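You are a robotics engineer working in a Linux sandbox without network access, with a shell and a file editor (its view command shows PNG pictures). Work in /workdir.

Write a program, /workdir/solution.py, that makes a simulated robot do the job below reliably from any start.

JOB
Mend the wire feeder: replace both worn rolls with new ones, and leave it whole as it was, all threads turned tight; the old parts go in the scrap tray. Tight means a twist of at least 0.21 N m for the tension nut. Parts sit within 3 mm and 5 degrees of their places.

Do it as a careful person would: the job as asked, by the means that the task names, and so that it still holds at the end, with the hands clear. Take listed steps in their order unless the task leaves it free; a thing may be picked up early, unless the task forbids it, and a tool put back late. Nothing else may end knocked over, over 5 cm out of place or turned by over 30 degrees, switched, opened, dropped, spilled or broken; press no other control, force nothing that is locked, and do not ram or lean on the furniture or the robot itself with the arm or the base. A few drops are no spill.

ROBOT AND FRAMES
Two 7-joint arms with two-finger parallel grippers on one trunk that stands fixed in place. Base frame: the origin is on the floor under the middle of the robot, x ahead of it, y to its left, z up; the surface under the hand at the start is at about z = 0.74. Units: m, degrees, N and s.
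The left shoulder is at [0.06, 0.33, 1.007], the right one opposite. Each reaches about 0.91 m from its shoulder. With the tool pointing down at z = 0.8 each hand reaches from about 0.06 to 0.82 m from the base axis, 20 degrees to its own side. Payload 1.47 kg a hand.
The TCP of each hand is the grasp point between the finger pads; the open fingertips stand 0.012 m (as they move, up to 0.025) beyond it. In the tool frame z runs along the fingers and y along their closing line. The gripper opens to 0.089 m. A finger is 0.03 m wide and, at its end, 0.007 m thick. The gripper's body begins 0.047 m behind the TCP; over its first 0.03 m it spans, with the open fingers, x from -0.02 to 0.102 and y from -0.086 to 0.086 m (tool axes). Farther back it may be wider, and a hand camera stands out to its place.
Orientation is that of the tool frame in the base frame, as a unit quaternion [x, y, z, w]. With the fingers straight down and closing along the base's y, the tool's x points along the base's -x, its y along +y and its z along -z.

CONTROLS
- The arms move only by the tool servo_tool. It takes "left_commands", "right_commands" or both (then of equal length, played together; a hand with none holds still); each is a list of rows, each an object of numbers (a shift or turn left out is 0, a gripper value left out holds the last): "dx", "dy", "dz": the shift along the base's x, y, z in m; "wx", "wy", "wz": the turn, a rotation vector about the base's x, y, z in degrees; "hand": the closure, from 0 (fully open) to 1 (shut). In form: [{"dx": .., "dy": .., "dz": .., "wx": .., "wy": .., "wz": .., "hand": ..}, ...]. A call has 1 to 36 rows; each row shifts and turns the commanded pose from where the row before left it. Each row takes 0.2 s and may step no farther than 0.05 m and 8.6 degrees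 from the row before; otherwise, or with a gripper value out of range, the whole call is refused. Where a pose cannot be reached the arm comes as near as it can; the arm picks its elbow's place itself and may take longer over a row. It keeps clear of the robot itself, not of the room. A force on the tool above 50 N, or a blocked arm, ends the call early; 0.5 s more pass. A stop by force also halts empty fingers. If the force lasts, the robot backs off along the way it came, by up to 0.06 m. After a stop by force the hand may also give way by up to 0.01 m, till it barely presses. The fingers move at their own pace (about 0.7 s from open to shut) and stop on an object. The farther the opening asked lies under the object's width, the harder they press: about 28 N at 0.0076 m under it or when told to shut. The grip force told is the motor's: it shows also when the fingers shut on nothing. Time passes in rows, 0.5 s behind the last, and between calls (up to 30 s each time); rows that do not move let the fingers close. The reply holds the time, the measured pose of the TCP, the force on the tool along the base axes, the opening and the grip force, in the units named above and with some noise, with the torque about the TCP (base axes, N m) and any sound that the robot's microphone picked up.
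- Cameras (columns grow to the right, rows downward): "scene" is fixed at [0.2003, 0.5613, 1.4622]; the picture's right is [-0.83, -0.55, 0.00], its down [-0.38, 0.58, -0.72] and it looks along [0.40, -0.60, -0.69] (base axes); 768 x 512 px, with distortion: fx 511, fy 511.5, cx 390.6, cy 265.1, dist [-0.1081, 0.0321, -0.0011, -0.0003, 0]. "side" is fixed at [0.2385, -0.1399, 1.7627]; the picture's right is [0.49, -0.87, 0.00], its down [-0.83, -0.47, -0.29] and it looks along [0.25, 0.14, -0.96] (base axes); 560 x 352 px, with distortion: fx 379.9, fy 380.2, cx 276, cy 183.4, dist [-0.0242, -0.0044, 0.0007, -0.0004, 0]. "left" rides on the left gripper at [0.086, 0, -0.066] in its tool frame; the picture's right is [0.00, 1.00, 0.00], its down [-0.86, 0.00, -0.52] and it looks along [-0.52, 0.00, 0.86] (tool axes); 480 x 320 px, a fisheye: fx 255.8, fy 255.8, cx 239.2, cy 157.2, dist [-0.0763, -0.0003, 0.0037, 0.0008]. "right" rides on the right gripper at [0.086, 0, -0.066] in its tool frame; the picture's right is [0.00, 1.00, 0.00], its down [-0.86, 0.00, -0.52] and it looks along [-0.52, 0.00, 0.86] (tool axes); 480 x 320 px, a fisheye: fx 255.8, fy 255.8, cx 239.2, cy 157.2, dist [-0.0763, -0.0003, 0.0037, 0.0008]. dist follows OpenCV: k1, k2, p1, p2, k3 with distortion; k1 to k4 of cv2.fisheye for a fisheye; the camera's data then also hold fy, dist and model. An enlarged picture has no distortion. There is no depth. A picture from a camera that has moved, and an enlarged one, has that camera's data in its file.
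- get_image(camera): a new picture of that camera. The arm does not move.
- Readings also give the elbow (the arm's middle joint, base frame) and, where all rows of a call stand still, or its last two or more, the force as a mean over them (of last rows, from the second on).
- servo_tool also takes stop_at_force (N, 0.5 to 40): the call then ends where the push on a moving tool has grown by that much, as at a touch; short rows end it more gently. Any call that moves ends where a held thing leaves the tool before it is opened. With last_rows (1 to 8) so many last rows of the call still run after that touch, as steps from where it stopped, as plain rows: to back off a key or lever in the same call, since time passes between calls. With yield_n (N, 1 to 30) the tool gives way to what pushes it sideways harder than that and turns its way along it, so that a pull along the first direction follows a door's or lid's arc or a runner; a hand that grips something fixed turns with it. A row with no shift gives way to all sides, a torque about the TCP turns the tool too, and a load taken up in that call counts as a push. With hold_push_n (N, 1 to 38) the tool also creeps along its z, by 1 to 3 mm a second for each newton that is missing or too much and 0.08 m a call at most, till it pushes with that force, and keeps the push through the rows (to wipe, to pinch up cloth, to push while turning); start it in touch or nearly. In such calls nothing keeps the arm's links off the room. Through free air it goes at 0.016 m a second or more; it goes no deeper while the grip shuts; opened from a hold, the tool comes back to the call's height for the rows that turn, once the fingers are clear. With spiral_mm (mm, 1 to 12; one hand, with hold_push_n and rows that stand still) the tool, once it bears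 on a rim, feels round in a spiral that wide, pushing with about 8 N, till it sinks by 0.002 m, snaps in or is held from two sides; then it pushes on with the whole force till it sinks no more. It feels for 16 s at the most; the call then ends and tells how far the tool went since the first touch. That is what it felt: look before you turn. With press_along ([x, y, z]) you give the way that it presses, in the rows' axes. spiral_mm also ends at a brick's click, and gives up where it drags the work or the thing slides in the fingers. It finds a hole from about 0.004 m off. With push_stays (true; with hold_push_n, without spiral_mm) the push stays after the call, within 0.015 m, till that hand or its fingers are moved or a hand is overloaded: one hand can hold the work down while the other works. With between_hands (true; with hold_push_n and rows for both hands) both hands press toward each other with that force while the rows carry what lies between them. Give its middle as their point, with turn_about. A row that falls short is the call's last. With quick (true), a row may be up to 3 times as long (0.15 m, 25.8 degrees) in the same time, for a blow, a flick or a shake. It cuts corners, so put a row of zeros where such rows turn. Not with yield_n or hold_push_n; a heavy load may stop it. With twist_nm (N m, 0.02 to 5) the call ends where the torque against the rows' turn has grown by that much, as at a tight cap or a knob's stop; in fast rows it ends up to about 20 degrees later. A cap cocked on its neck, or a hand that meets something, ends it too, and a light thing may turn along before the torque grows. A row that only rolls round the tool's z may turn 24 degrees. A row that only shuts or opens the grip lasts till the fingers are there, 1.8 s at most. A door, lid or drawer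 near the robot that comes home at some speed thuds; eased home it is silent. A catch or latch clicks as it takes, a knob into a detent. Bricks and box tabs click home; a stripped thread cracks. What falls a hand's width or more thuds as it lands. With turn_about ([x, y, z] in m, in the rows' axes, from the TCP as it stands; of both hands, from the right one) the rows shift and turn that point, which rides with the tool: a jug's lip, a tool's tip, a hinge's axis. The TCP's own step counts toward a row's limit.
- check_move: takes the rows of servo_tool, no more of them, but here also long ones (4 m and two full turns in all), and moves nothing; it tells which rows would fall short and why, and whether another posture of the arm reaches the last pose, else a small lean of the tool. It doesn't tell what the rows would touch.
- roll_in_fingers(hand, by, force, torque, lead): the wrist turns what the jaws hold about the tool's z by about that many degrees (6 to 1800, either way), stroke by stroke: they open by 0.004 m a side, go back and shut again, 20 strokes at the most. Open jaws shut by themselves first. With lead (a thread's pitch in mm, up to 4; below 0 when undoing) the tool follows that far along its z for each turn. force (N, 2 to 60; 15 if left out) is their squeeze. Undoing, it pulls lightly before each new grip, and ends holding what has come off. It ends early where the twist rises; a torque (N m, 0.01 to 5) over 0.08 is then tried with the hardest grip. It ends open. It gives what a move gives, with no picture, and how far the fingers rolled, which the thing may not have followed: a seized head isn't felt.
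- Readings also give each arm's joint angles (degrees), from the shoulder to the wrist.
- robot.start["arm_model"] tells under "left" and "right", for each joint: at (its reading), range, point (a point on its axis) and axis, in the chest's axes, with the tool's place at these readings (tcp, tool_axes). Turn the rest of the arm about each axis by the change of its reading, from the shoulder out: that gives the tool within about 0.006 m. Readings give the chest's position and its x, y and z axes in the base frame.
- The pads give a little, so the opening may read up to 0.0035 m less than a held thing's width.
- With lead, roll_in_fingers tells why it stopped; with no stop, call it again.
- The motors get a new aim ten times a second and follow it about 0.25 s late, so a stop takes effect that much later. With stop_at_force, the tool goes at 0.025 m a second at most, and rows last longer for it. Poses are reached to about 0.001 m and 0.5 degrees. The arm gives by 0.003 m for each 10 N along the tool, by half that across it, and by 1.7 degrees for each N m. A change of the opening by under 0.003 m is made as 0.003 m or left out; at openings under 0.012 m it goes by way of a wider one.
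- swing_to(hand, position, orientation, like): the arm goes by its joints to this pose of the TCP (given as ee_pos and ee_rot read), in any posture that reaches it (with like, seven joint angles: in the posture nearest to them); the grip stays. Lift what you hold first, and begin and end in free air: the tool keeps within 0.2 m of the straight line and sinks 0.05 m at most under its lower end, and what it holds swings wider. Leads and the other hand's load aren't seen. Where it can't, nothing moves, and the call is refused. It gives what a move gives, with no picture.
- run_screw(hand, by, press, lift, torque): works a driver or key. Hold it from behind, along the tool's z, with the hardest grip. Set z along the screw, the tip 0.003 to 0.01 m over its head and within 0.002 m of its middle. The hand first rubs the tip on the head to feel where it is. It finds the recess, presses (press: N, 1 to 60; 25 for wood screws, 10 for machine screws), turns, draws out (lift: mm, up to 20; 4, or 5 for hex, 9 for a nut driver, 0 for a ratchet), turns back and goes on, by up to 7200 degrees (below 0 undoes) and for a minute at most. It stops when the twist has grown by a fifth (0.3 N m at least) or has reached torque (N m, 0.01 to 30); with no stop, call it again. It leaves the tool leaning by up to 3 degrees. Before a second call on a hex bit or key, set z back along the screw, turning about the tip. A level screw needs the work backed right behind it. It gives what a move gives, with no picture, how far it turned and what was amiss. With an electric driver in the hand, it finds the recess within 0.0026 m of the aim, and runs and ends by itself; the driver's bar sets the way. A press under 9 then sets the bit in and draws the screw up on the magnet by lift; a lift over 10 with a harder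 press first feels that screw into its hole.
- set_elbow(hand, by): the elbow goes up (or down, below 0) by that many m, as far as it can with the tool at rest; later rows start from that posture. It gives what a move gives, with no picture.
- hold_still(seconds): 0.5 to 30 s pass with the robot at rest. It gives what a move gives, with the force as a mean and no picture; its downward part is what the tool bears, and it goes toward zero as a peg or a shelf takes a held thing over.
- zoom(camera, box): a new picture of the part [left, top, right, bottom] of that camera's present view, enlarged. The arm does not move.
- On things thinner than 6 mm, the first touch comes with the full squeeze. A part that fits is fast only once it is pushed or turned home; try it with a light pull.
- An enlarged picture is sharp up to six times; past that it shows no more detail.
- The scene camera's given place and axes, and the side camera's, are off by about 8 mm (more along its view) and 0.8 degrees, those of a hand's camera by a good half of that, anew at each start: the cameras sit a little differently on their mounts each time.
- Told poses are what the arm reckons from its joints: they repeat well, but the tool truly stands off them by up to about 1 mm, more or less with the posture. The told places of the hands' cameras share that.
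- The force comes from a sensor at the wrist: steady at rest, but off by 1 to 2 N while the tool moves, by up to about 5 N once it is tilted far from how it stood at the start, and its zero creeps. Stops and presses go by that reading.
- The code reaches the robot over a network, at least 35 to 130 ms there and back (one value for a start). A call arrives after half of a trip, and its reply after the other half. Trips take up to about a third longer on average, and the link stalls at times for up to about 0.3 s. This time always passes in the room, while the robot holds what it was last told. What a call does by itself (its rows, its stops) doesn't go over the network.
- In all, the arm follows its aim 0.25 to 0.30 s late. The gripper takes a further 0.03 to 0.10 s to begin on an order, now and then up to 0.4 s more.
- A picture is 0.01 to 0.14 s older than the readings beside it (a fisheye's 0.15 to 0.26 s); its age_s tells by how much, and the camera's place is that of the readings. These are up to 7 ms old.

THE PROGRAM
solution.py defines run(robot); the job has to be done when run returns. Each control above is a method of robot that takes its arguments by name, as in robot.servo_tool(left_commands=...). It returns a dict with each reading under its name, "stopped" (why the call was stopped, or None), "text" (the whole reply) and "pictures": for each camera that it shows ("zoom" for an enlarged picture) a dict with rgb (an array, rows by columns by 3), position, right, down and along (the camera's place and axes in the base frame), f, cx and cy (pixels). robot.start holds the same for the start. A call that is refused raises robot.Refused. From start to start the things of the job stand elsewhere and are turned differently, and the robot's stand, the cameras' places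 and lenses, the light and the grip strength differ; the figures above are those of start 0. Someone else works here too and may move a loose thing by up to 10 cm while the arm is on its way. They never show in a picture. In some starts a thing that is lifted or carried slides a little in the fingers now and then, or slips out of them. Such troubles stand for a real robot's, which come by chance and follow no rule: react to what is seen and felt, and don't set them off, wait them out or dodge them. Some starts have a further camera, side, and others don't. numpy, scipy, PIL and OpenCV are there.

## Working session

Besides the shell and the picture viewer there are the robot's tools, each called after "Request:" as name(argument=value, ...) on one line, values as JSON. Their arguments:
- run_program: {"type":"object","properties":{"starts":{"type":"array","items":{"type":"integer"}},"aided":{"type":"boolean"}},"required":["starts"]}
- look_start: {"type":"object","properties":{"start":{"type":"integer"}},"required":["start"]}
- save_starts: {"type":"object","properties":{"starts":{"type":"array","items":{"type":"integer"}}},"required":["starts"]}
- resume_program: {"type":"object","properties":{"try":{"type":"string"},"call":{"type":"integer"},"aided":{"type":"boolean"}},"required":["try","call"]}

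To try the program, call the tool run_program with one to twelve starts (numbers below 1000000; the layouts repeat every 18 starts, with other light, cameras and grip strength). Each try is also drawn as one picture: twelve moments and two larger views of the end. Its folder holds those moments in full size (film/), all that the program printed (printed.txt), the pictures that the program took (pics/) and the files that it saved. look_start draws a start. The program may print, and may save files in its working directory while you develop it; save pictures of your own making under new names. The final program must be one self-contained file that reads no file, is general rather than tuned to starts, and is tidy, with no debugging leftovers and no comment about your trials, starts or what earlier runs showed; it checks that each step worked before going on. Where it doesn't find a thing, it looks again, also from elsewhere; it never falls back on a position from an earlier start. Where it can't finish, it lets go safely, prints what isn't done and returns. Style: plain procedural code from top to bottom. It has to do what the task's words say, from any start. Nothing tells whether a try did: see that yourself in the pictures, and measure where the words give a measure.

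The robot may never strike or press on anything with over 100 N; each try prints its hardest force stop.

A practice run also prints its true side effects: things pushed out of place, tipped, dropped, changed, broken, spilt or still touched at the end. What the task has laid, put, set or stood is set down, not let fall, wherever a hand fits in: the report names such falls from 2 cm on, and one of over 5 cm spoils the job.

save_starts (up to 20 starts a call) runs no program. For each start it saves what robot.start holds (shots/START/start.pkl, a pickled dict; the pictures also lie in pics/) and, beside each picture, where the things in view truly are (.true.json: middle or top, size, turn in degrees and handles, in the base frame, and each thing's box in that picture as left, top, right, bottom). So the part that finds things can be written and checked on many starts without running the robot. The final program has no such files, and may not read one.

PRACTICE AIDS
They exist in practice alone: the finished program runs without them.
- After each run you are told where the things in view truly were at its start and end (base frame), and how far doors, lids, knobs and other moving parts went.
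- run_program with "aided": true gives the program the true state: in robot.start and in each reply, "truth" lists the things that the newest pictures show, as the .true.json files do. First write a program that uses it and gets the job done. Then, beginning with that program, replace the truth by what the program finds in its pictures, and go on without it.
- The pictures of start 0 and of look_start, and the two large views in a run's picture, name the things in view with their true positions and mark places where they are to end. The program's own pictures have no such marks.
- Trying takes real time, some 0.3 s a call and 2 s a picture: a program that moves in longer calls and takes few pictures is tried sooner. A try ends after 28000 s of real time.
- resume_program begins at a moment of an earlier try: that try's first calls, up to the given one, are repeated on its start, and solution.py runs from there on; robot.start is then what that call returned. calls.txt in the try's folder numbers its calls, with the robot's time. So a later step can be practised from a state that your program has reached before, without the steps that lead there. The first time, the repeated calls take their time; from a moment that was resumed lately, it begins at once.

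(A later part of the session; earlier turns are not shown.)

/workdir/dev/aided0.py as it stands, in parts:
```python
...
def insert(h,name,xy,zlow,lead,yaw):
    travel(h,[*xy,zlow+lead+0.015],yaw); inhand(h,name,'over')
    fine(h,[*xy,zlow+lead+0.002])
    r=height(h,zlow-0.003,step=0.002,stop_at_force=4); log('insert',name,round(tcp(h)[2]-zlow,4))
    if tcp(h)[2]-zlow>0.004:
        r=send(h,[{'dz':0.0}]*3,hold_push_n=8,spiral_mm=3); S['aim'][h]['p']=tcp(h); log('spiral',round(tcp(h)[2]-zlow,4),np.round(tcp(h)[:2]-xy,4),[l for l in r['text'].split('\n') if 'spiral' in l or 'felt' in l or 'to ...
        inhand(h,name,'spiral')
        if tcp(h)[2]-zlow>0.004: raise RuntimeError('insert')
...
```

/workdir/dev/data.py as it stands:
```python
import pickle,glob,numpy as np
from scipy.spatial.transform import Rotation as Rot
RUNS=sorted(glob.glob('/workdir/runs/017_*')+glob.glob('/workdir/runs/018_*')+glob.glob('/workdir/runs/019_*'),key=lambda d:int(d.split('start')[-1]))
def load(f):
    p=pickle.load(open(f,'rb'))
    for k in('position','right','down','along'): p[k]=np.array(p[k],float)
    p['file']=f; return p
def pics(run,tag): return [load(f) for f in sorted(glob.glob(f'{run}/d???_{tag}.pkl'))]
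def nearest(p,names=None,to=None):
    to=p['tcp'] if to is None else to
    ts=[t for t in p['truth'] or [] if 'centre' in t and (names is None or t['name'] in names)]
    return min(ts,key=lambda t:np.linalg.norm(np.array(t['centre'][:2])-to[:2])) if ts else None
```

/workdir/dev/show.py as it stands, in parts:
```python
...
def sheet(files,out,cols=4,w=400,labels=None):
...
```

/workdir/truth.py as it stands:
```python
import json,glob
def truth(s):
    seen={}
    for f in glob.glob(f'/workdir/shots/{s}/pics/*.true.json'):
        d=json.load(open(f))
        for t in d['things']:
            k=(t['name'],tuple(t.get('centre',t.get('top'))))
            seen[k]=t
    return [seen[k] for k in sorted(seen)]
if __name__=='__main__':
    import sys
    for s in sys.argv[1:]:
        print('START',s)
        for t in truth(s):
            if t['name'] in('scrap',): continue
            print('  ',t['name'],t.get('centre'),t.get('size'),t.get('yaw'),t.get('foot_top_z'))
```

View /workdir/start0/pics/000_scene.png

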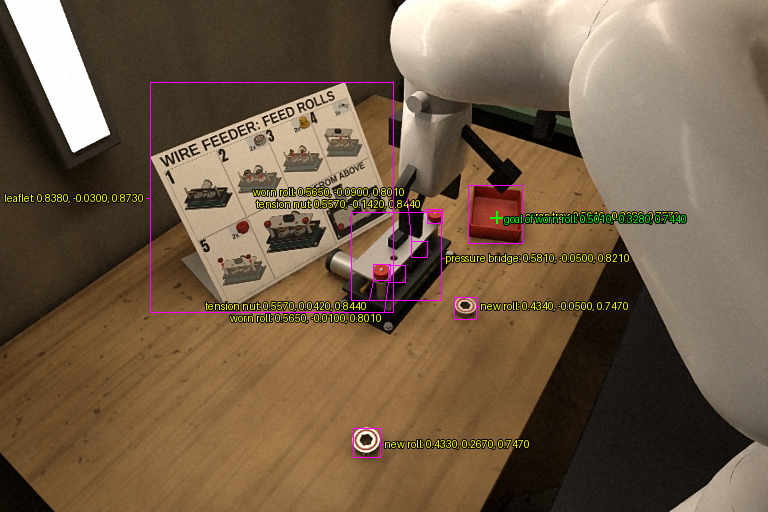

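```bash
cd /workdir && python truth.py 0 1 2 3 4 5 6 7 8 9 10 11 12 13 14 15 16 17 | grep -v "roll cap\|worn roll\|tension nut" | awk '{printf "%s ", $0} /START/{print ""}' | sed 's/  */ /g' | fold -w 4000 | head -60; cat dev/t7.py; ls runs/019*
```

```text
START 0 
 leaflet [0.838, -0.03, 0.873] [0.42, 0.193, 0.265] -104.0 [0.74, 1.005] new roll [0.433, 0.267, 0.747] [0.039, 0.04, 0.014] -46.0 [0.74, 0.754] new roll [0.434, -0.05, 0.747] [0.039, 0.04, 0.014] -115.0 [0.74, 0.754] pressure bridge [0.581, -0.05, 0.821] [0.208, 0.072, 0.071] -90.0 [0.786, 0.857] scrap tray [0.501, -0.328, 0.757] [0.15, 0.11, 0.035] -67.0 [0.74, 0.775] START 1 
 new roll [0.518, 0.037, 0.747] [0.039, 0.04, 0.014] 170.0 [0.74, 0.754] new roll [0.638, 0.238, 0.747] [0.039, 0.04, 0.014] 86.0 [0.74, 0.754] pressure bridge [0.681, 0.05, 0.821] [0.208, 0.072, 0.071] -90.0 [0.786, 0.857] scrap tray [0.584, -0.214, 0.757] [0.15, 0.11, 0.035] -125.0 [0.74, 0.775] START 2 
 new roll [0.369, -0.045, 0.747] [0.039, 0.04, 0.014] -113.0 [0.74, 0.754] new roll [0.635, 0.097, 0.747] [0.039, 0.04, 0.014] 113.0 [0.74, 0.754] pressure bridge [0.531, -0.05, 0.821] [0.208, 0.072, 0.071] -90.0 [0.786, 0.857] scrap tray [0.544, -0.349, 0.757] [0.15, 0.11, 0.035] -80.0 [0.74, 0.775] START 3 
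 new roll [0.465, 0.123, 0.747] [0.039, 0.04, 0.014] -134.0 [0.74, 0.754] new roll [0.557, 0.308, 0.747] [0.039, 0.04, 0.014] 132.0 [0.74, 0.754] pressure bridge [0.581, 0.0, 0.821] [0.208, 0.072, 0.071] -90.0 [0.786, 0.857] scrap tray [0.609, -0.242, 0.757] [0.15, 0.11, 0.035] -117.0 [0.74, 0.775] START 4 
 new roll [0.533, 0.384, 0.747] [0.039, 0.04, 0.014] 6.0 [0.74, 0.754] new roll [0.649, 0.323, 0.747] [0.039, 0.04, 0.014] -13.0 [0.74, 0.754] pressure bridge [0.531, 0.05, 0.821] [0.208, 0.072, 0.071] -90.0 [0.786, 0.857] scrap tray [0.595, -0.201, 0.757] [0.15, 0.11, 0.035] -82.0 [0.74, 0.775] START 5 
 new roll [0.522, 0.265, 0.747] [0.039, 0.04, 0.014] -171.0 [0.74, 0.754] new roll [0.674, 0.135, 0.747] [0.039, 0.04, 0.014] -163.0 [0.74, 0.754] pressure bridge [0.581, 0.0, 0.821] [0.208, 0.072, 0.071] -90.0 [0.786, 0.857] scrap tray [0.546, -0.282, 0.757] [0.15, 0.11, 0.035] -65.0 [0.74, 0.775] START 6 
 new roll [0.546, -0.096, 0.747] [0.039, 0.04, 0.014] -6.0 [0.74, 0.754] new roll [0.597, 0.15, 0.747] [0.039, 0.04, 0.014] -35.0 [0.74, 0.754] pressure bridge [0.681, 0.0, 0.821] [0.208, 0.072, 0.071] -90.0 [0.786, 0.857] START 7 
 new roll [0.626, 0.269, 0.747] [0.039, 0.04, 0.014] -134.0 [0.74, 0.754] new roll [0.662, 0.389, 0.747] [0.039, 0.04, 0.014] -57.0 [0.74, 0.754] pressure bridge [0.631, 0.05, 0.821] [0.208, 0.072, 0.071] -90.0 [0.786, 0.857] START 8 
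 leaflet [0.808, -0.09, 0.873] [0.42, 0.193, 0.265] -100.0 [0.74, 1.005] new roll [0.554, 0.205, 0.747] [0.039, 0.04, 0.014] -29.0 [0.74, 0.754] new roll [0.584, 0.122, 0.747] [0.039, 0.04, 0.014] -117.0 [0.74, 0.754] pressure bridge [0.531, -0.1, 0.821] [0.208, 0.072, 0.071] -90.0 [0.786, 0.857] START 9 
 new roll [0.516, 0.338, 0.747] [0.039, 0.04, 0.014] -178.0 [0.74, 0.754] new roll [0.652, 0.286, 0.747] [0.039, 0.04, 0.014] 25.0 [0.74, 0.754] pressure bridge [0.581, 0.05, 0.821] [0.208, 0.072, 0.071] -90.0 [0.786, 0.857] scrap tray [0.659, -0.199, 0.757] [0.15, 0.11, 0.035] -101.0 [0.74, 0.775] START 10 
 new roll [0.576, 0.318, 0.747] [0.039, 0.04, 0.014] -159.0 [0.74, 0.754] new roll [0.673, 0.035, 0.747] [0.039, 0.04, 0.014] 159.0 [0.74, 0.754] pressure bridge [0.581, 0.1, 0.821] [0.208, 0.072, 0.071] -90.0 [0.786, 0.857] scrap tray [0.552, -0.16, 0.757] [0.15, 0.11, 0.035] -57.0 [0.74, 0.775] START 11 
 new roll [0.433, 0.252, 0.747] [0.039, 0.04, 0.014] 137.0 [0.74, 0.754] new roll [0.658, 0.341, 0.747] [0.039, 0.04, 0.014] 51.0 [0.74, 0.754] pressure bridge [0.531, 0.05, 0.821] [0.208, 0.072, 0.071] -90.0 [0.786, 0.857] scrap tray [0.515, -0.233, 0.757] [0.15, 0.11, 0.035] -112.0 [0.74, 0.775] START 12 
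 new roll [0.674, 0.251, 0.747] [0.039, 0.04, 0.014] -110.0 [0.74, 0.754] new roll [0.703, 0.334, 0.747] [0.039, 0.04, 0.014] -4.0 [0.74, 0.754] pressure bridge [0.681, 0.0, 0.821] [0.208, 0.072, 0.071] -90.0 [0.786, 0.857] scrap tray [0.592, -0.217, 0.757] [0.15, 0.11, 0.035] -60.0 [0.74, 0.775] START 13 
 new roll [0.484, 0.174, 0.747] [0.039, 0.04, 0.014] -179.0 [0.74, 0.754] new roll [0.512, 0.291, 0.747] [0.039, 0.04, 0.014] -28.0 [0.74, 0.754] pressure bridge [0.531, 0.0, 0.821] [0.208, 0.072, 0.071] -90.0 [0.786, 0.857] scrap tray [0.502, -0.281, 0.757] [0.15, 0.11, 0.035] -94.0 [0.74, 0.775] START 14 
 new roll [0.496, 0.247, 0.747] [0.039, 0.04, 0.014] -57.0 [0.74, 0.754] new roll [0.747, 0.199, 0.747] [0.039, 0.04, 0.014] 15.0 [0.74, 0.754] pressure bridge [0.631, 0.05, 0.821] [0.208, 0.072, 0.071] -90.0 [0.786, 0.857] scrap tray [0.566, -0.172, 0.757] [0.15, 0.11, 0.035] -115.0 [0.74, 0.775] START 15 
 new roll [0.376, -0.186, 0.747] [0.039, 0.04, 0.014] 126.0 [0.74, 0.754] new roll [0.632, 0.06, 0.747] [0.039, 0.04, 0.014] 94.0 [0.74, 0.754] pressure bridge [0.531, -0.1, 0.821] [0.208, 0.072, 0.071] -90.0 [0.786, 0.857] scrap tray [0.62, -0.399, 0.757] [0.15, 0.11, 0.035] -70.0 [0.74, 0.775] START 16 
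 new roll [0.446, 0.006, 0.747] [0.039, 0.04, 0.014] -51.0 [0.74, 0.754] new roll [0.528, 0.063, 0.747] [0.039, 0.04, 0.014] -14.0 [0.74, 0.754] pressure bridge [0.631, -0.1, 0.821] [0.208, 0.072, 0.071] -90.0 [0.786, 0.857] START 17 
 new roll [0.44, 0.097, 0.747] [0.039, 0.04, 0.014] 131.0 [0.74, 0.754] new roll [0.622, 0.149, 0.747] [0.039, 0.04, 0.014] 36.0 [0.74, 0.754] pressure bridge [0.581, -0.05, 0.821] [0.208, 0.072, 0.071] -90.0 [0.786, 0.857] scrap tray [0.536, -0.307, 0.757] [0.15, 0.11, 0.035] -118.0 [0.74, 0.775] import sys,time; sys.path.insert(0,'/workdir/dev')
from data import *; from show import sheet; from models import *
from t5 import calall
cal=calall(M['tension nut']); pickle.dump(cal,open('/workdir/dev/cal.pkl','wb'))
TOP={'tension nut':.0105,'new roll':.0135,'worn roll':.0135,'roll cap':.0125}
res={k:[] for k in M}; bad=[]
for r in RUNS:
    prev=None
    for p in pics(r,'*_held'):
        t=nearest(p)
        if p['tag'].startswith('bridge') or not t or p['gap']<0.01 or p['gap']>0.042: continue
        name={18:'roll cap',27:'tension nut',28:'tension nut'}.get(round(p['gap']*1000)) or nearest(p,['new roll','worn roll'])['name']
        t=nearest(p,[name]); R=Rot.from_quat(p['quat'])
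        if not t: continue
        q=corrected(p,cal[r,p['hand']]); hexed='roll' in name and 'cap' not in name
        pose,Q=fit(q,M[name],[*(p['tcp']-[0,0,TOP[name]]),t['yaw']+90,0,0],[.0015,.0015,.002,4*hexed,0,0],blur=2)
        loc=R.inv().apply(pose[:3]-p['tcp'])*1000; tl=R.inv().apply(np.array(t['centre'])+[0,0,TALL[name]/2]-p['tcp'])*1000
        yaw=(pose[3]-R.as_euler('ZYX',degrees=True)[0]+30)%60-30
        cur=(name,loc,yaw,Q,p['tag'])
        if prev and prev[0]==name and p['tag'] in('lifted_held','over_held','carried_held') or prev and p['tag']=='off_held' and prev[4]=='gripped_held':
            d=loc-prev[1]; res[name].append([*d,(yaw-prev[2]+30)%60-30,Q,*(loc-tl)])
            if np.abs(d).max()>0.8 or Q<0.25 or hexed and abs(res[name][-1][3])>1.5:
                print(r[-7:],p['file'][-22:],name,'d',np.round(d,1),'dyaw',round(res[name][-1][3],1)*hexed,'Q %.2f %.2f'%(prev[3],Q),'vs truth',np.round(loc-tl,1)); bad.append(draw(q,M[name],pose))
        prev=cur
for k,v in res.items(): v=np.array(v); print(k,len(v),'median|d|',np.round(np.median(np.abs(v[:,:4]),0),2),'Q',np.round(np.percentile(v[:,4],[0,10,50]),2),'truth',np.round(v[:,5:].mean(0),2),np.round(v[:,5:].std(0),2))
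sheet(bad[:21],'/workdir/pics/a.png',7,240)
runs/019_start10:
calls.txt
d001_survey.pkl
d002_survey.pkl
d003_calib.pkl
d004_calib.pkl
d005_calib.pkl
d006_calib.pkl
d007_calib.pkl
d008_calib.pkl
d009_front.pkl
d010_survey.pkl
d011_survey.pkl
d012_calib.pkl
d013_calib.pkl
d014_calib.pkl
d015_calib.pkl
d016_calib.pkl
d017_calib.pkl
d018_front.pkl
d019_off_held.pkl
d020_carried_held.pkl
d021_put.pkl
d022_off_held.pkl
d023_carried_held.pkl
d024_put.pkl
d025_bridge_look.pkl
d026_bridge_look.pkl
d027_bridge_gripped.pkl
d028_bridge_held.pkl
d029_off_held.pkl
d030_bridge_held.pkl
d031_carried_held.pkl
d032_bridge_look.pkl
d033_cap_on.pkl
d034_gripped_held.pkl
d035_off_held.pkl
d036_carried_held.pkl
d037_put.pkl
d038_cap_on.pkl
d039_gripped_held.pkl
d040_off_held.pkl
d041_carried_held.pkl
d042_put.pkl
d043_worn_on.pkl
d044_gripped_held.pkl
d045_off_held.pkl
d046_tray.pkl
d047_carried_held.pkl
d048_put.pkl
d049_worn_on.pkl
d050_gripped_held.pkl
d051_off_held.pkl
d052_tray.pkl
d053_carried_held.pkl
d054_put.pkl
d055_hover.pkl
d056_look.pkl
d057_around.pkl
d058_gripped_held.pkl
d059_lifted_held.pkl
d060_over_held.pkl
d061_new_on.pkl
d062_hover.pkl
d063_look.pkl
d064_around.pkl
d065_gripped_held.pkl
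d066_lifted_held.pkl
d067_over_held.pkl
d068_new_on.pkl
d069_hover.pkl
d070_look.pkl
d071_around.pkl
d072_gripped_held.pkl
d073_lifted_held.pkl
d074_over_held.pkl
d075_cap_back.pkl
d076_hover.pkl
d077_look.pkl
d078_around.pkl
d079_gripped_held.pkl
d080_lifted_held.pkl
d081_over_held.pkl
d082_cap_back.pkl
d083_bridge_look.pkl
d084_bridge_look.pkl
d085_bridge_gripped.pkl
d086_bridge_held.pkl
d087_sleeve.pkl
d088_sleeve.pkl
d089_over_held.pkl
d090_hover.pkl
d091_look.pkl
d092_around.pkl
d093_gripped_held.pkl
d094_lifted_held.pkl
d095_over_held.pkl
d096_nut_back.pkl
d097_hover.pkl
d098_look.pkl
d099_around.pkl
d100_gripped_held.pkl
d101_lifted_held.pkl
d102_over_held.pkl
d103_nut_back.pkl
film
film.png
pics
printed.txt
solution.py

runs/019_start11:
calls.txt
d001_survey.pkl
d002_survey.pkl
d003_calib.pkl
d004_calib.pkl
d005_calib.pkl
d006_calib.pkl
d007_calib.pkl
d008_calib.pkl
d009_front.pkl
d010_survey.pkl
d011_survey.pkl
d012_calib.pkl
d013_calib.pkl
d014_calib.pkl
d015_calib.pkl
d016_calib.pkl
d017_calib.pkl
d018_front.pkl
d019_off_held.pkl
d020_carried_held.pkl
d021_put.pkl
d022_off_held.pkl
d023_carried_held.pkl
d024_put.pkl
d025_bridge_look.pkl
d026_bridge_look.pkl
d027_bridge_gripped.pkl
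d028_bridge_held.pkl
d029_off_held.pkl
d030_bridge_held.pkl
d031_carried_held.pkl
d032_bridge_look.pkl
d033_cap_on.pkl
d034_gripped_held.pkl
d035_off_held.pkl
d036_carried_held.pkl
d037_put.pkl
d038_cap_on.pkl
d039_gripped_held.pkl
d040_off_held.pkl
d041_carried_held.pkl
d042_put.pkl
d043_worn_on.pkl
d044_gripped_held.pkl
d045_off_held.pkl
d046_tray.pkl
d047_carried_held.pkl
d048_put.pkl
d049_worn_on.pkl
d050_gripped_held.pkl
d051_off_held.pkl
d052_tray.pkl
d053_carried_held.pkl
d054_put.pkl
d055_hover.pkl
d056_look.pkl
d057_around.pkl
d058_gripped_held.pkl
d059_lifted_held.pkl
d060_over_held.pkl
d061_spiral_held.pkl
d062_new_on.pkl
d063_hover.pkl
d064_look.pkl
d065_hover.pkl
d066_hover.pkl
d067_look.pkl
d068_around.pkl
d069_gripped_held.pkl
d070_lifted_held.pkl
d071_over_held.pkl
d072_new_on.pkl
d073_hover.pkl
d074_look.pkl
d075_around.pkl
d076_gripped_held.pkl
d077_lifted_held.pkl
d078_over_held.pkl
d079_cap_back.pkl
d080_hover.pkl
d081_look.pkl
d082_around.pkl
d083_gripped_held.pkl
d084_lifted_held.pkl
d085_over_held.pkl
d086_cap_back.pkl
d087_bridge_look.pkl
d088_bridge_look.pkl
d089_bridge_gripped.pkl
d090_bridge_held.pkl
d091_sleeve.pkl
d092_sleeve.pkl
d093_over_held.pkl
d094_hover.pkl
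d095_look.pkl
d096_around.pkl
d097_gripped_held.pkl
d098_lifted_held.pkl
d099_over_held.pkl
d100_spiral_held.pkl
film
film.png
pics
printed.txt
solution.py

runs/019_start12:
calls.txt
d001_survey.pkl
d002_survey.pkl
d003_calib.pkl
d004_calib.pkl
d005_calib.pkl
d006_calib.pkl
d007_calib.pkl
d008_calib.pkl
d009_front.pkl
d010_survey.pkl
d011_survey.pkl
d012_calib.pkl
d013_calib.pkl
d014_calib.pkl
d015_calib.pkl
d016_calib.pkl
d017_calib.pkl
d018_front.pkl
d019_off_held.pkl
d020_carried_held.pkl
d021_put.pkl
d022_off_held.pkl
d023_carried_held.pkl
d024_put.pkl
d025_bridge_look.pkl
d026_bridge_look.pkl
d027_bridge_gripped.pkl
d028_bridge_held.pkl
d029_off_held.pkl
d030_bridge_held.pkl
d031_carried_held.pkl
d032_bridge_look.pkl
d033_cap_on.pkl
d034_gripped_held.pkl
d035_off_held.pkl
d036_carried_held.pkl
d037_put.pkl
d038_cap_on.pkl
d039_gripped_held.pkl
d040_off_held.pkl
d041_carried_held.pkl
d042_put.pkl
d043_worn_on.pkl
d044_gripped_held.pkl
d045_off_held.pkl
d046_carried_held.pkl
d047_put.pkl
d048_hover.pkl
d049_look.pkl
d050_around.pkl
d051_gripped_held.pkl
d052_lifted_held.pkl
d053_tray.pkl
d054_carried_held.pkl
d055_put.pkl
d056_worn_on.pkl
d057_gripped_held.pkl
d058_off_held.pkl
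d059_tray.pkl
d060_carried_held.pkl
d061_put.pkl
d062_hover.pkl
d063_look.pkl
d064_around.pkl
d065_gripped_held.pkl
d066_lifted_held.pkl
d067_over_held.pkl
d068_new_on.pkl
d069_hover.pkl
d070_look.pkl
d071_around.pkl
d072_gripped_held.pkl
d073_lifted_held.pkl
d074_stop.pkl
d075_carried_held.pkl
d076_lost.pkl
d077_lost.pkl
film
film.png
pics
printed.txt
solution.py

runs/019_start13:
calls.txt
d001_survey.pkl
d002_survey.pkl
d003_calib.pkl
d004_calib.pkl
d005_calib.pkl
d006_calib.pkl
d007_calib.pkl
d008_calib.pkl
d009_front.pkl
d010_survey.pkl
d011_survey.pkl
d012_calib.pkl
d013_calib.pkl
d014_calib.pkl
d015_calib.pkl
d016_calib.pkl
d017_calib.pkl
d018_front.pkl
d019_off_held.pkl
d020_carried_held.pkl
d021_put.pkl
d022_off_held.pkl
d023_carried_held.pkl
d024_put.pkl
d025_bridge_look.pkl
d026_bridge_look.pkl
d027_bridge_gripped.pkl
d028_bridge_held.pkl
d029_off_held.pkl
d030_bridge_held.pkl
d031_carried_held.pkl
d032_bridge_look.pkl
d033_cap_on.pkl
d034_gripped_held.pkl
d035_off_held.pkl
d036_carried_held.pkl
d037_put.pkl
d038_cap_on.pkl
d039_gripped_held.pkl
d040_off_held.pkl
d041_carried_held.pkl
d042_put.pkl
d043_worn_on.pkl
d044_gripped_held.pkl
d045_off_held.pkl
d046_tray.pkl
d047_carried_held.pkl
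d048_put.pkl
d049_worn_on.pkl
d050_gripped_held.pkl
d051_off_held.pkl
d052_tray.pkl
d053_carried_held.pkl
d054_put.pkl
d055_hover.pkl
d056_look.pkl
d057_around.pkl
d058_gripped_held.pkl
d059_lifted_held.pkl
d060_over_held.pkl
d061_new_on.pkl
d062_hover.pkl
d063_look.pkl
d064_around.pkl
d065_gripped_held.pkl
d066_lifted_held.pkl
d067_over_held.pkl
d068_new_on.pkl
d069_hover.pkl
d070_look.pkl
d071_around.pkl
d072_gripped_held.pkl
d073_lifted_held.pkl
d074_over_held.pkl
d075_cap_back.pkl
d076_hover.pkl
d077_look.pkl
d078_around.pkl
d079_gripped_held.pkl
d080_lifted_held.pkl
d081_over_held.pkl
d082_spiral_held.pkl
d083_cap_back.pkl
d084_bridge_look.pkl
d085_bridge_look.pkl
d086_bridge_gripped.pkl
d087_bridge_held.pkl
d088_sleeve.pkl
d089_sleeve.pkl
d090_over_held.pkl
d091_hover.pkl
d092_look.pkl
d093_around.pkl
d094_gripped_held.pkl
d095_lifted_held.pkl
d096_over_held.pkl
d097_nut_back.pkl
d098_hover.pkl
d099_look.pkl
d100_around.pkl
d101_gripped_held.pkl
d102_lifted_held.pkl
d103_over_held.pkl
d104_nut_back.pkl
film
film.png
pics
printed.txt
solution.py

runs/019_start14:
calls.txt
d001_survey.pkl
d002_survey.pkl
d003_calib.pkl
d004_calib.pkl
d005_calib.pkl
d006_calib.pkl
d007_calib.pkl
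d008_calib.pkl
d009_front.pkl
d010_survey.pkl
d011_survey.pkl
d012_calib.pkl
d013_calib.pkl
d014_calib.pkl
d015_calib.pkl
d016_calib.pkl
d017_calib.pkl
d018_front.pkl
d019_off_held.pkl
d020_carried_held.pkl
d021_put.pkl
d022_off_held.pkl
d023_carried_held.pkl
d024_put.pkl
d025_bridge_look.pkl
d026_bridge_look.pkl
d027_bridge_gripped.pkl
d028_bridge_held.pkl
d029_off_held.pkl
d030_bridge_held.pkl
d031_carried_held.pkl
d032_bridge_look.pkl
d033_cap_on.pkl
d034_gripped_held.pkl
d035_off_held.pkl
d036_carried_held.pkl
d037_put.pkl
d038_cap_on.pkl
d039_gripped_held.pkl
d040_off_held.pkl
d041_carried_held.pkl
d042_put.pkl
d043_worn_on.pkl
d044_gripped_held.pkl
d045_off_held.pkl
d046_tray.pkl
d047_carried_held.pkl
d048_put.pkl
d049_worn_on.pkl
d050_gripped_held.pkl
d051_off_held.pkl
d052_tray.pkl
d053_carried_held.pkl
d054_put.pkl
d055_hover.pkl
d056_look.pkl
d057_around.pkl
d058_gripped_held.pkl
d059_lifted_held.pkl
d060_over_held.pkl
d061_spiral_held.pkl
d062_new_on.pkl
d063_hover.pkl
d064_look.pkl
d065_around.pkl
d066_gripped_held.pkl
d067_lifted_held.pkl
d068_over_held.pkl
d069_spiral_held.pkl
d070_new_on.pkl
d071_hover.pkl
d072_look.pkl
d073_around.pkl
d074_gripped_held.pkl
d075_lifted_held.pkl
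d076_over_held.pkl
d077_cap_back.pkl
d078_hover.pkl
d079_look.pkl
d080_around.pkl
d081_gripped_held.pkl
d082_lifted_held.pkl
d083_over_held.pkl
d084_spiral_held.pkl
d085_cap_back.pkl
d086_bridge_look.pkl
d087_bridge_look.pkl
d088_bridge_gripped.pkl
d089_bridge_held.pkl
d090_sleeve.pkl
d091_sleeve.pkl
d092_over_held.pkl
d093_hover.pkl
d094_look.pkl
d095_around.pkl
d096_gripped_held.pkl
d097_lifted_held.pkl
d098_over_held.pkl
d099_nut_back.pkl
d100_hover.pkl
d101_look.pkl
d102_around.pkl
d103_gripped_held.pkl
d104_lifted_held.pkl
d105_over_held.pkl
d106_nut_back.pkl
film
film.png
pics
printed.txt
solution.py

runs/019_start15:
calls.txt
d001_survey.pkl
d002_survey.pkl
d003_calib.pkl
d004_calib.pkl
d005_calib.pkl
d006_calib.pkl
d007_calib.pkl
d008_calib.pkl
d009_front.pkl
d010_survey.pkl
d011_survey.pkl
d012_calib.pkl
d013_calib.pkl
d014_calib.pkl
d015_calib.pkl
d016_calib.pkl
d017_calib.pkl
d018_front.pkl
d019_off_held.pkl
d020_carried_held.pkl
d021_put.pkl
d022_off_held.pkl
d023_carried_held.pkl
d024_put.pkl
d025_bridge_look.pkl
d026_bridge_look.pkl
d027_bridge_gripped.pkl
d028_bridge_held.pkl
d029_off_held.pkl
d030_bridge_held.pkl
d031_carried_held.pkl
d032_bridge_look.pkl
d033_cap_on.pkl
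d034_gripped_held.pkl
d035_off_held.pkl
d036_carried_held.pkl
d037_put.pkl
d038_cap_on.pkl
d039_gripped_held.pkl
d040_off_held.pkl
d041_carried_held.pkl
d042_put.pkl
d043_worn_on.pkl
d044_gripped_held.pkl
d045_off_held.pkl
d046_tray.pkl
d047_carried_held.pkl
d048_put.pkl
d049_worn_on.pkl
d050_gripped_held.pkl
d051_off_held.pkl
d052_tray.pkl
d053_carried_held.pkl
d054_put.pkl
d055_hover.pkl
d056_look.pkl
d057_around.pkl
d058_gripped_held.pkl
d059_lifted_held.pkl
d060_over_held.pkl
d061_new_on.pkl
d062_hover.pkl
d063_look.pkl
d064_around.pkl
d065_gripped_held.pkl
d066_lifted_held.pkl
d067_over_held.pkl
d068_new_on.pkl
d069_hover.pkl
d070_look.pkl
d071_around.pkl
d072_gripped_held.pkl
d073_lifted_held.pkl
d074_over_held.pkl
d075_cap_back.pkl
d076_hover.pkl
d077_look.pkl
d078_around.pkl
d079_gripped_held.pkl
d080_lifted_held.pkl
d081_over_held.pkl
d082_cap_back.pkl
d083_bridge_look.pkl
d084_bridge_look.pkl
d085_bridge_gripped.pkl
d086_bridge_held.pkl
d087_sleeve.pkl
d088_sleeve.pkl
d089_over_held.pkl
d090_hover.pkl
d091_look.pkl
d092_around.pkl
d093_gripped_held.pkl
d094_lifted_held.pkl
d095_over_held.pkl
d096_nut_back.pkl
d097_hover.pkl
d098_look.pkl
d099_around.pkl
d100_gripped_held.pkl
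d101_lifted_held.pkl
d102_over_held.pkl
d103_nut_back.pkl
film
film.png
pics
printed.txt
solution.py

runs/019_start16:
calls.txt
d001_survey.pkl
d002_survey.pkl
d003_calib.pkl
d004_calib.pkl
d005_calib.pkl
d006_calib.pkl
d007_calib.pkl
d008_calib.pkl
d009_front.pkl
d010_survey.pkl
d011_survey.pkl
d012_calib.pkl
d013_calib.pkl
d014_calib.pkl
d015_calib.pkl
d016_calib.pkl
d017_calib.pkl
d018_front.pkl
d019_off_held.pkl
d020_carried_held.pkl
d021_put.pkl
d022_off_held.pkl
d023_carried_held.pkl
d024_put.pkl
d025_bridge_look.pkl
d026_bridge_look.pkl
d027_bridge_gripped.pkl
d028_bridge_held.pkl
d029_off_held.pkl
d030_bridge_held.pkl
d031_carried_held.pkl
d032_bridge_look.pkl
d033_cap_on.pkl
d034_gripped_held.pkl
d035_off_held.pkl
d036_carried_held.pkl
d037_put.pkl
d038_cap_on.pkl
d039_gripped_held.pkl
d040_off_held.pkl
d041_carried_held.pkl
d042_put.pkl
d043_worn_on.pkl
d044_gripped_held.pkl
d045_off_held.pkl
d046_tray.pkl
d047_carried_held.pkl
d048_put.pkl
d049_worn_on.pkl
d050_gripped_held.pkl
d051_off_held.pkl
d052_tray.pkl
d053_carried_held.pkl
d054_put.pkl
d055_hover.pkl
d056_look.pkl
d057_around.pkl
d058_gripped_held.pkl
d059_lifted_held.pkl
d060_over_held.pkl
d061_new_on.pkl
d062_hover.pkl
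d063_look.pkl
d064_around.pkl
d065_gripped_held.pkl
d066_lifted_held.pkl
d067_over_held.pkl
d068_new_on.pkl
d069_hover.pkl
d070_look.pkl
d071_around.pkl
d072_gripped_held.pkl
d073_lifted_held.pkl
d074_over_held.pkl
d075_cap_back.pkl
d076_hover.pkl
d077_look.pkl
d078_around.pkl
d079_gripped_held.pkl
d080_lifted_held.pkl
d081_over_held.pkl
d082_cap_back.pkl
d083_bridge_look.pkl
d084_bridge_look.pkl
d085_bridge_gripped.pkl
d086_bridge_held.pkl
d087_sleeve.pkl
d088_sleeve.pkl
d089_over_held.pkl
d090_hover.pkl
d091_look.pkl
d092_around.pkl
d093_gripped_held.pkl
d094_lifted_held.pkl
d095_over_held.pkl
d096_nut_back.pkl
d097_hover.pkl
d098_look.pkl
d099_around.pkl
d100_gripped_held.pkl
d101_lifted_held.pkl
d102_over_held.pkl
d103_nut_back.pkl
film
film.png
pics
printed.txt
solution.py

runs/019_start17:
calls.txt
d001_survey.pkl
d002_survey.pkl
d003_calib.pkl
d004_calib.pkl
d005_calib.pkl
d006_calib.pkl
d007_calib.pkl
d008_calib.pkl
d009_front.pkl
d010_survey.pkl
d011_survey.pkl
d012_calib.pkl
d013_calib.pkl
d014_calib.pkl
d015_calib.pkl
d016_calib.pkl
d017_calib.pkl
d018_front.pkl
d019_off_held.pkl
d020_carried_held.pkl
d021_put.pkl
d022_off_held.pkl
d023_carried_held.pkl
d024_put.pkl
d025_bridge_look.pkl
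d026_bridge_look.pkl
d027_bridge_gripped.pkl
d028_bridge_held.pkl
d029_off_held.pkl
d030_bridge_held.pkl
d031_carried_held.pkl
d032_bridge_look.pkl
d033_cap_on.pkl
d034_gripped_held.pkl
d035_off_held.pkl
d036_carried_held.pkl
d037_put.pkl
d038_cap_on.pkl
d039_gripped_held.pkl
d040_off_held.pkl
d041_carried_held.pkl
d042_put.pkl
d043_worn_on.pkl
d044_gripped_held.pkl
d045_off_held.pkl
d046_tray.pkl
d047_carried_held.pkl
d048_put.pkl
d049_worn_on.pkl
d050_gripped_held.pkl
d051_off_held.pkl
d052_tray.pkl
d053_carried_held.pkl
d054_put.pkl
d055_hover.pkl
d056_look.pkl
d057_around.pkl
d058_gripped_held.pkl
d059_lifted_held.pkl
d060_over_held.pkl
d061_new_on.pkl
d062_hover.pkl
d063_look.pkl
d064_around.pkl
d065_gripped_held.pkl
d066_stop.pkl
d067_lifted_held.pkl
d068_lost.pkl
d069_lost.pkl
film
film.png
pics
printed.txt
solution.py

runs/019_start20:
calls.txt
d001_survey.pkl
d002_survey.pkl
d003_calib.pkl
d004_calib.pkl
d005_calib.pkl
d006_calib.pkl
d007_calib.pkl
d008_calib.pkl
d009_front.pkl
d010_survey.pkl
d011_survey.pkl
d012_calib.pkl
d013_calib.pkl
d014_calib.pkl
d015_calib.pkl
d016_calib.pkl
d017_calib.pkl
d018_front.pkl
d019_off_held.pkl
d020_carried_held.pkl
d021_put.pkl
d022_off_held.pkl
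d023_carried_held.pkl
d024_put.pkl
d025_bridge_look.pkl
d026_bridge_look.pkl
d027_bridge_gripped.pkl
d028_bridge_held.pkl
d029_off_held.pkl
d030_bridge_held.pkl
d031_carried_held.pkl
d032_bridge_look.pkl
d033_cap_on.pkl
d034_gripped_held.pkl
d035_off_held.pkl
d036_carried_held.pkl
d037_put.pkl
d038_cap_on.pkl
d039_gripped_held.pkl
d040_off_held.pkl
d041_carried_held.pkl
d042_put.pkl
d043_worn_on.pkl
d044_gripped_held.pkl
d045_off_held.pkl
d046_tray.pkl
d047_carried_held.pkl
d048_put.pkl
d049_worn_on.pkl
d050_gripped_held.pkl
d051_off_held.pkl
d052_tray.pkl
d053_carried_held.pkl
d054_put.pkl
d055_hover.pkl
d056_look.pkl
d057_around.pkl
d058_gripped_held.pkl
d059_lifted_held.pkl
d060_over_held.pkl
d061_new_on.pkl
d062_hover.pkl
d063_look.pkl
d064_around.pkl
d065_gripped_held.pkl
d066_lifted_held.pkl
d067_over_held.pkl
d068_new_on.pkl
d069_hover.pkl
d070_look.pkl
d071_around.pkl
d072_gripped_held.pkl
d073_lifted_held.pkl
d074_over_held.pkl
d075_cap_back.pkl
d076_hover.pkl
d077_look.pkl
d078_hover.pkl
d079_hover.pkl
d080_look.pkl
d081_around.pkl
d082_hover.pkl
film
film.png
pics
printed.txt
solution.py

runs/019_start22:
calls.txt
d001_survey.pkl
d002_survey.pkl
d003_calib.pkl
d004_calib.pkl
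d005_calib.pkl
d006_calib.pkl
d007_calib.pkl
d008_calib.pkl
d009_front.pkl
d010_survey.pkl
d011_survey.pkl
d012_calib.pkl
d013_calib.pkl
d014_calib.pkl
d015_calib.pkl
d016_calib.pkl
d017_calib.pkl
d018_front.pkl
d019_off_held.pkl
d020_carried_held.pkl
d021_put.pkl
d022_off_held.pkl
d023_carried_held.pkl
d024_put.pkl
d025_bridge_look.pkl
d026_bridge_look.pkl
d027_bridge_gripped.pkl
d028_bridge_held.pkl
d029_off_held.pkl
d030_bridge_held.pkl
d031_carried_held.pkl
d032_bridge_look.pkl
d033_cap_on.pkl
d034_gripped_held.pkl
d035_off_held.pkl
d036_carried_held.pkl
d037_put.pkl
d038_cap_on.pkl
d039_gripped_held.pkl
d040_off_held.pkl
d041_carried_held.pkl
d042_put.pkl
d043_worn_on.pkl
d044_gripped_held.pkl
d045_off_held.pkl
d046_tray.pkl
d047_carried_held.pkl
d048_put.pkl
d049_worn_on.pkl
d050_gripped_held.pkl
d051_off_held.pkl
d052_tray.pkl
d053_carried_held.pkl
d054_put.pkl
d055_hover.pkl
d056_look.pkl
d057_around.pkl
d058_gripped_held.pkl
d059_lifted_held.pkl
d060_over_held.pkl
d061_new_on.pkl
d062_hover.pkl
d063_look.pkl
d064_around.pkl
d065_gripped_held.pkl
d066_lifted_held.pkl
d067_over_held.pkl
d068_new_on.pkl
d069_hover.pkl
d070_look.pkl
d071_around.pkl
d072_gripped_held.pkl
d073_lifted_held.pkl
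d074_over_held.pkl
d075_cap_back.pkl
d076_hover.pkl
d077_look.pkl
d078_around.pkl
d079_gripped_held.pkl
d080_lifted_held.pkl
d081_over_held.pkl
d082_spiral_held.pkl
d083_cap_back.pkl
d084_bridge_look.pkl
d085_bridge_look.pkl
d086_bridge_gripped.pkl
d087_bridge_held.pkl
d088_sleeve.pkl
d089_sleeve.pkl
d090_over_held.pkl
d091_hover.pkl
d092_look.pkl
d093_around.pkl
d094_gripped_held.pkl
d095_lifted_held.pkl
d096_over_held.pkl
d097_nut_back.pkl
d098_hover.pkl
d099_look.pkl
d100_around.pkl
d101_gripped_held.pkl
d102_lifted_held.pkl
d103_over_held.pkl
d104_nut_back.pkl
film
film.png
pics
printed.txt
solution.py

runs/019_start8:
calls.txt
d001_survey.pkl
d002_survey.pkl
d003_calib.pkl
d004_calib.pkl
d005_calib.pkl
d006_calib.pkl
d007_calib.pkl
d008_calib.pkl
d009_front.pkl
d010_survey.pkl
d011_survey.pkl
d012_calib.pkl
d013_calib.pkl
d014_calib.pkl
d015_calib.pkl
d016_calib.pkl
d017_calib.pkl
d018_front.pkl
d019_off_held.pkl
d020_carried_held.pkl
d021_put.pkl
d022_off_held.pkl
d023_carried_held.pkl
d024_put.pkl
d025_bridge_look.pkl
d026_bridge_look.pkl
d027_bridge_gripped.pkl
d028_bridge_held.pkl
d029_off_held.pkl
d030_bridge_held.pkl
d031_carried_held.pkl
d032_bridge_look.pkl
d033_cap_on.pkl
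d034_gripped_held.pkl
d035_off_held.pkl
d036_carried_held.pkl
d037_put.pkl
d038_cap_on.pkl
d039_gripped_held.pkl
d040_off_held.pkl
d041_carried_held.pkl
d042_put.pkl
d043_worn_on.pkl
d044_gripped_held.pkl
d045_off_held.pkl
d046_tray.pkl
d047_carried_held.pkl
d048_put.pkl
d049_worn_on.pkl
d050_gripped_held.pkl
d051_off_held.pkl
d052_tray.pkl
d053_carried_held.pkl
d054_put.pkl
d055_hover.pkl
d056_look.pkl
d057_around.pkl
d058_gripped_held.pkl
d059_lifted_held.pkl
d060_over_held.pkl
d061_new_on.pkl
d062_hover.pkl
d063_look.pkl
d064_around.pkl
d065_gripped_held.pkl
d066_lifted_held.pkl
d067_over_held.pkl
d068_new_on.pkl
d069_hover.pkl
d070_look.pkl
d071_hover.pkl
d072_hover.pkl
d073_look.pkl
d074_around.pkl
d075_gripped_held.pkl
d076_lifted_held.pkl
d077_over_held.pkl
d078_cap_back.pkl
d079_hover.pkl
d080_look.pkl
d081_around.pkl
d082_gripped_held.pkl
d083_lifted_held.pkl
d084_over_held.pkl
d085_cap_back.pkl
d086_bridge_look.pkl
d087_bridge_look.pkl
d088_bridge_gripped.pkl
d089_bridge_held.pkl
d090_sleeve.pkl
d091_sleeve.pkl
d092_over_held.pkl
d093_hover.pkl
d094_look.pkl
d095_around.pkl
d096_gripped_held.pkl
d097_lifted_held.pkl
d098_over_held.pkl
d099_nut_back.pkl
d100_hover.pkl
d101_look.pkl
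d102_around.pkl
d103_gripped_held.pkl
d104_lifted_held.pkl
d105_over_held.pkl
d106_nut_back.pkl
film
film.png
pics
printed.txt
solution.py

runs/019_start9:
calls.txt
d001_survey.pkl
d002_survey.pkl
d003_calib.pkl
d004_calib.pkl
d005_calib.pkl
d006_calib.pkl
d007_calib.pkl
d008_calib.pkl
d009_front.pkl
d010_survey.pkl
d011_survey.pkl
d012_calib.pkl
d013_calib.pkl
d014_calib.pkl
d015_calib.pkl
d016_calib.pkl
d017_calib.pkl
d018_front.pkl
d019_off_held.pkl
d020_carried_held.pkl
d021_put.pkl
d022_off_held.pkl
d023_carried_held.pkl
d024_put.pkl
d025_bridge_look.pkl
d026_bridge_look.pkl
d027_bridge_gripped.pkl
d028_bridge_held.pkl
d029_off_held.pkl
d030_lost.pkl
d031_lost.pkl
film
film.png
pics
printed.txt
solution.py
```

```bash
cd /workdir && cat > dev/t8.py <<'EOF'
import sys; sys.path.insert(0,'/workdir/dev')
from data import *
np.set_printoptions(suppress=True,linewidth=160)
for r in RUNS[:3]:
    for h in ('left','right'):
        L=[];A=[]
        for p in pics(r,'*'):
            if p['hand']!=h: continue
            R=Rot.from_quat(p['quat']); L.append(R.inv().apply(p['position']-p['tcp'])*1000)
            if p.get('model')=='fisheye': A.append(np.r_[R.inv().apply(p['along']),R.inv().apply(p['right'])])
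        L=np.array(L); print(r[-8:],h,L.mean(0).round(2),L.std(0).round(2),np.round(np.mean(A,0),4),np.round(np.degrees(np.std(A,0)),3))
p=pics(RUNS[0],'look')[0]; print({k:(v if k not in('rgb','truth') else None) for k,v in p.items()})
p=pics(RUNS[0],'survey')[0]; print({k:(v if k not in('rgb','truth') else None) for k,v in p.items()})
EOF
python dev/t8.py; python - <<'EOF'
import sys; sys.path.insert(0,'/workdir/dev')
from data import *; from show import sheet
fs=[]
for r in (RUNS[0],RUNS[7],RUNS[10],RUNS[15]): fs+=[p['file'] for p in pics(r,'survey')]
sheet(fs,'/workdir/pics/a.png',4,480)
EOF
```

```text
7_start0 left [ 86.47  -0.06 -67.37] [0.39 0.33 0.17] [-0.5168 -0.0001  0.8561 -0.001   1.     -0.0005] [0.028 0.034 0.016 0.024 0.    0.028]
7_start0 right [ 86.79   0.54 -65.85] [0.67 0.64 0.16] [-0.5172  0.      0.8559 -0.0007  1.     -0.0005] [0.033 0.037 0.02  0.039 0.001 0.037]
7_start1 left [ 86.26   0.02 -66.98] [0.27 0.28 0.17] [-0.5173  0.0002  0.8558 -0.0003  1.     -0.0004] [0.049 0.045 0.03  0.027 0.    0.059]
7_start1 right [ 86.28  -0.24 -65.98] [0.54 0.54 0.16] [-0.5179  0.0003  0.8554 -0.0001  1.     -0.0004] [0.026 0.037 0.015 0.032 0.001 0.046]
8_start2 left [ 86.35  -0.1  -67.28] [0.39 0.31 0.11] [-0.5166  0.001   0.8562  0.0025  1.      0.0003] [0.03  0.034 0.016 0.028 0.003 0.026]
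8_start2 right [ 86.21  -0.55 -65.9 ] [0.54 0.67 0.15] [-0.5159  0.0013  0.8567  0.0017  1.     -0.0005] [0.034 0.032 0.019 0.012 0.001 0.033]
{'position': array([0.4573, 0.3505, 0.875 ]), 'right': array([ 0.9614, -0.2753, -0.    ]), 'down': array([-0.2361, -0.8243,  0.5145]), 'along': array([-0.1417, -0.4946, -0.8575]), 'f': 984.7, 'cx': 247.1, 'cy': 160.1, 'age_s': 0.177, 'rgb': None, 'hand': 'right', 'tag': 'look', 'tcp': array([0.4336, 0.2664, 0.8088]), 'quat': array([ 0.79783447,  0.60287492,  0.00099979, -0.00099979]), 'gap': 0.0563, 'truth': None, 'time': 545.1, 'joints': [58.3, 60.0, -0.8, 51.4, 0.8, 68.5, -16.4], 'file': '/workdir/runs/017_start0/d056_look.pkl'}
{'position': array([0.3357, 0.098 , 1.147 ]), 'right': array([-0.2533,  0.9674,  0.0008]), 'down': array([0.8273, 0.2163, 0.5184]), 'along': array([ 0.5013,  0.1319, -0.8551]), 'f': 255.8, 'cx': 239.2, 'cy': 157.2, 'fy': 255.8, 'dist': array([-0.0763, -0.0003,  0.0037,  0.0008]), 'model': 'fisheye', 'age_s': 0.189, 'rgb': None, 'hand': 'left', 'tag': 'survey', 'tcp': array([0.4198, 0.1202, 1.0796]), 'quat': array([-0.12797127,  0.99177737,  0.        ,  0.00099978]), 'gap': 0.089, 'truth': None, 'time': 7.3, 'joints': [27.8, -12.1, 2.2, 111.2, 0.4, 80.8, -135.4], 'file': '/workdir/runs/017_start0/d001_survey.pkl'}
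```

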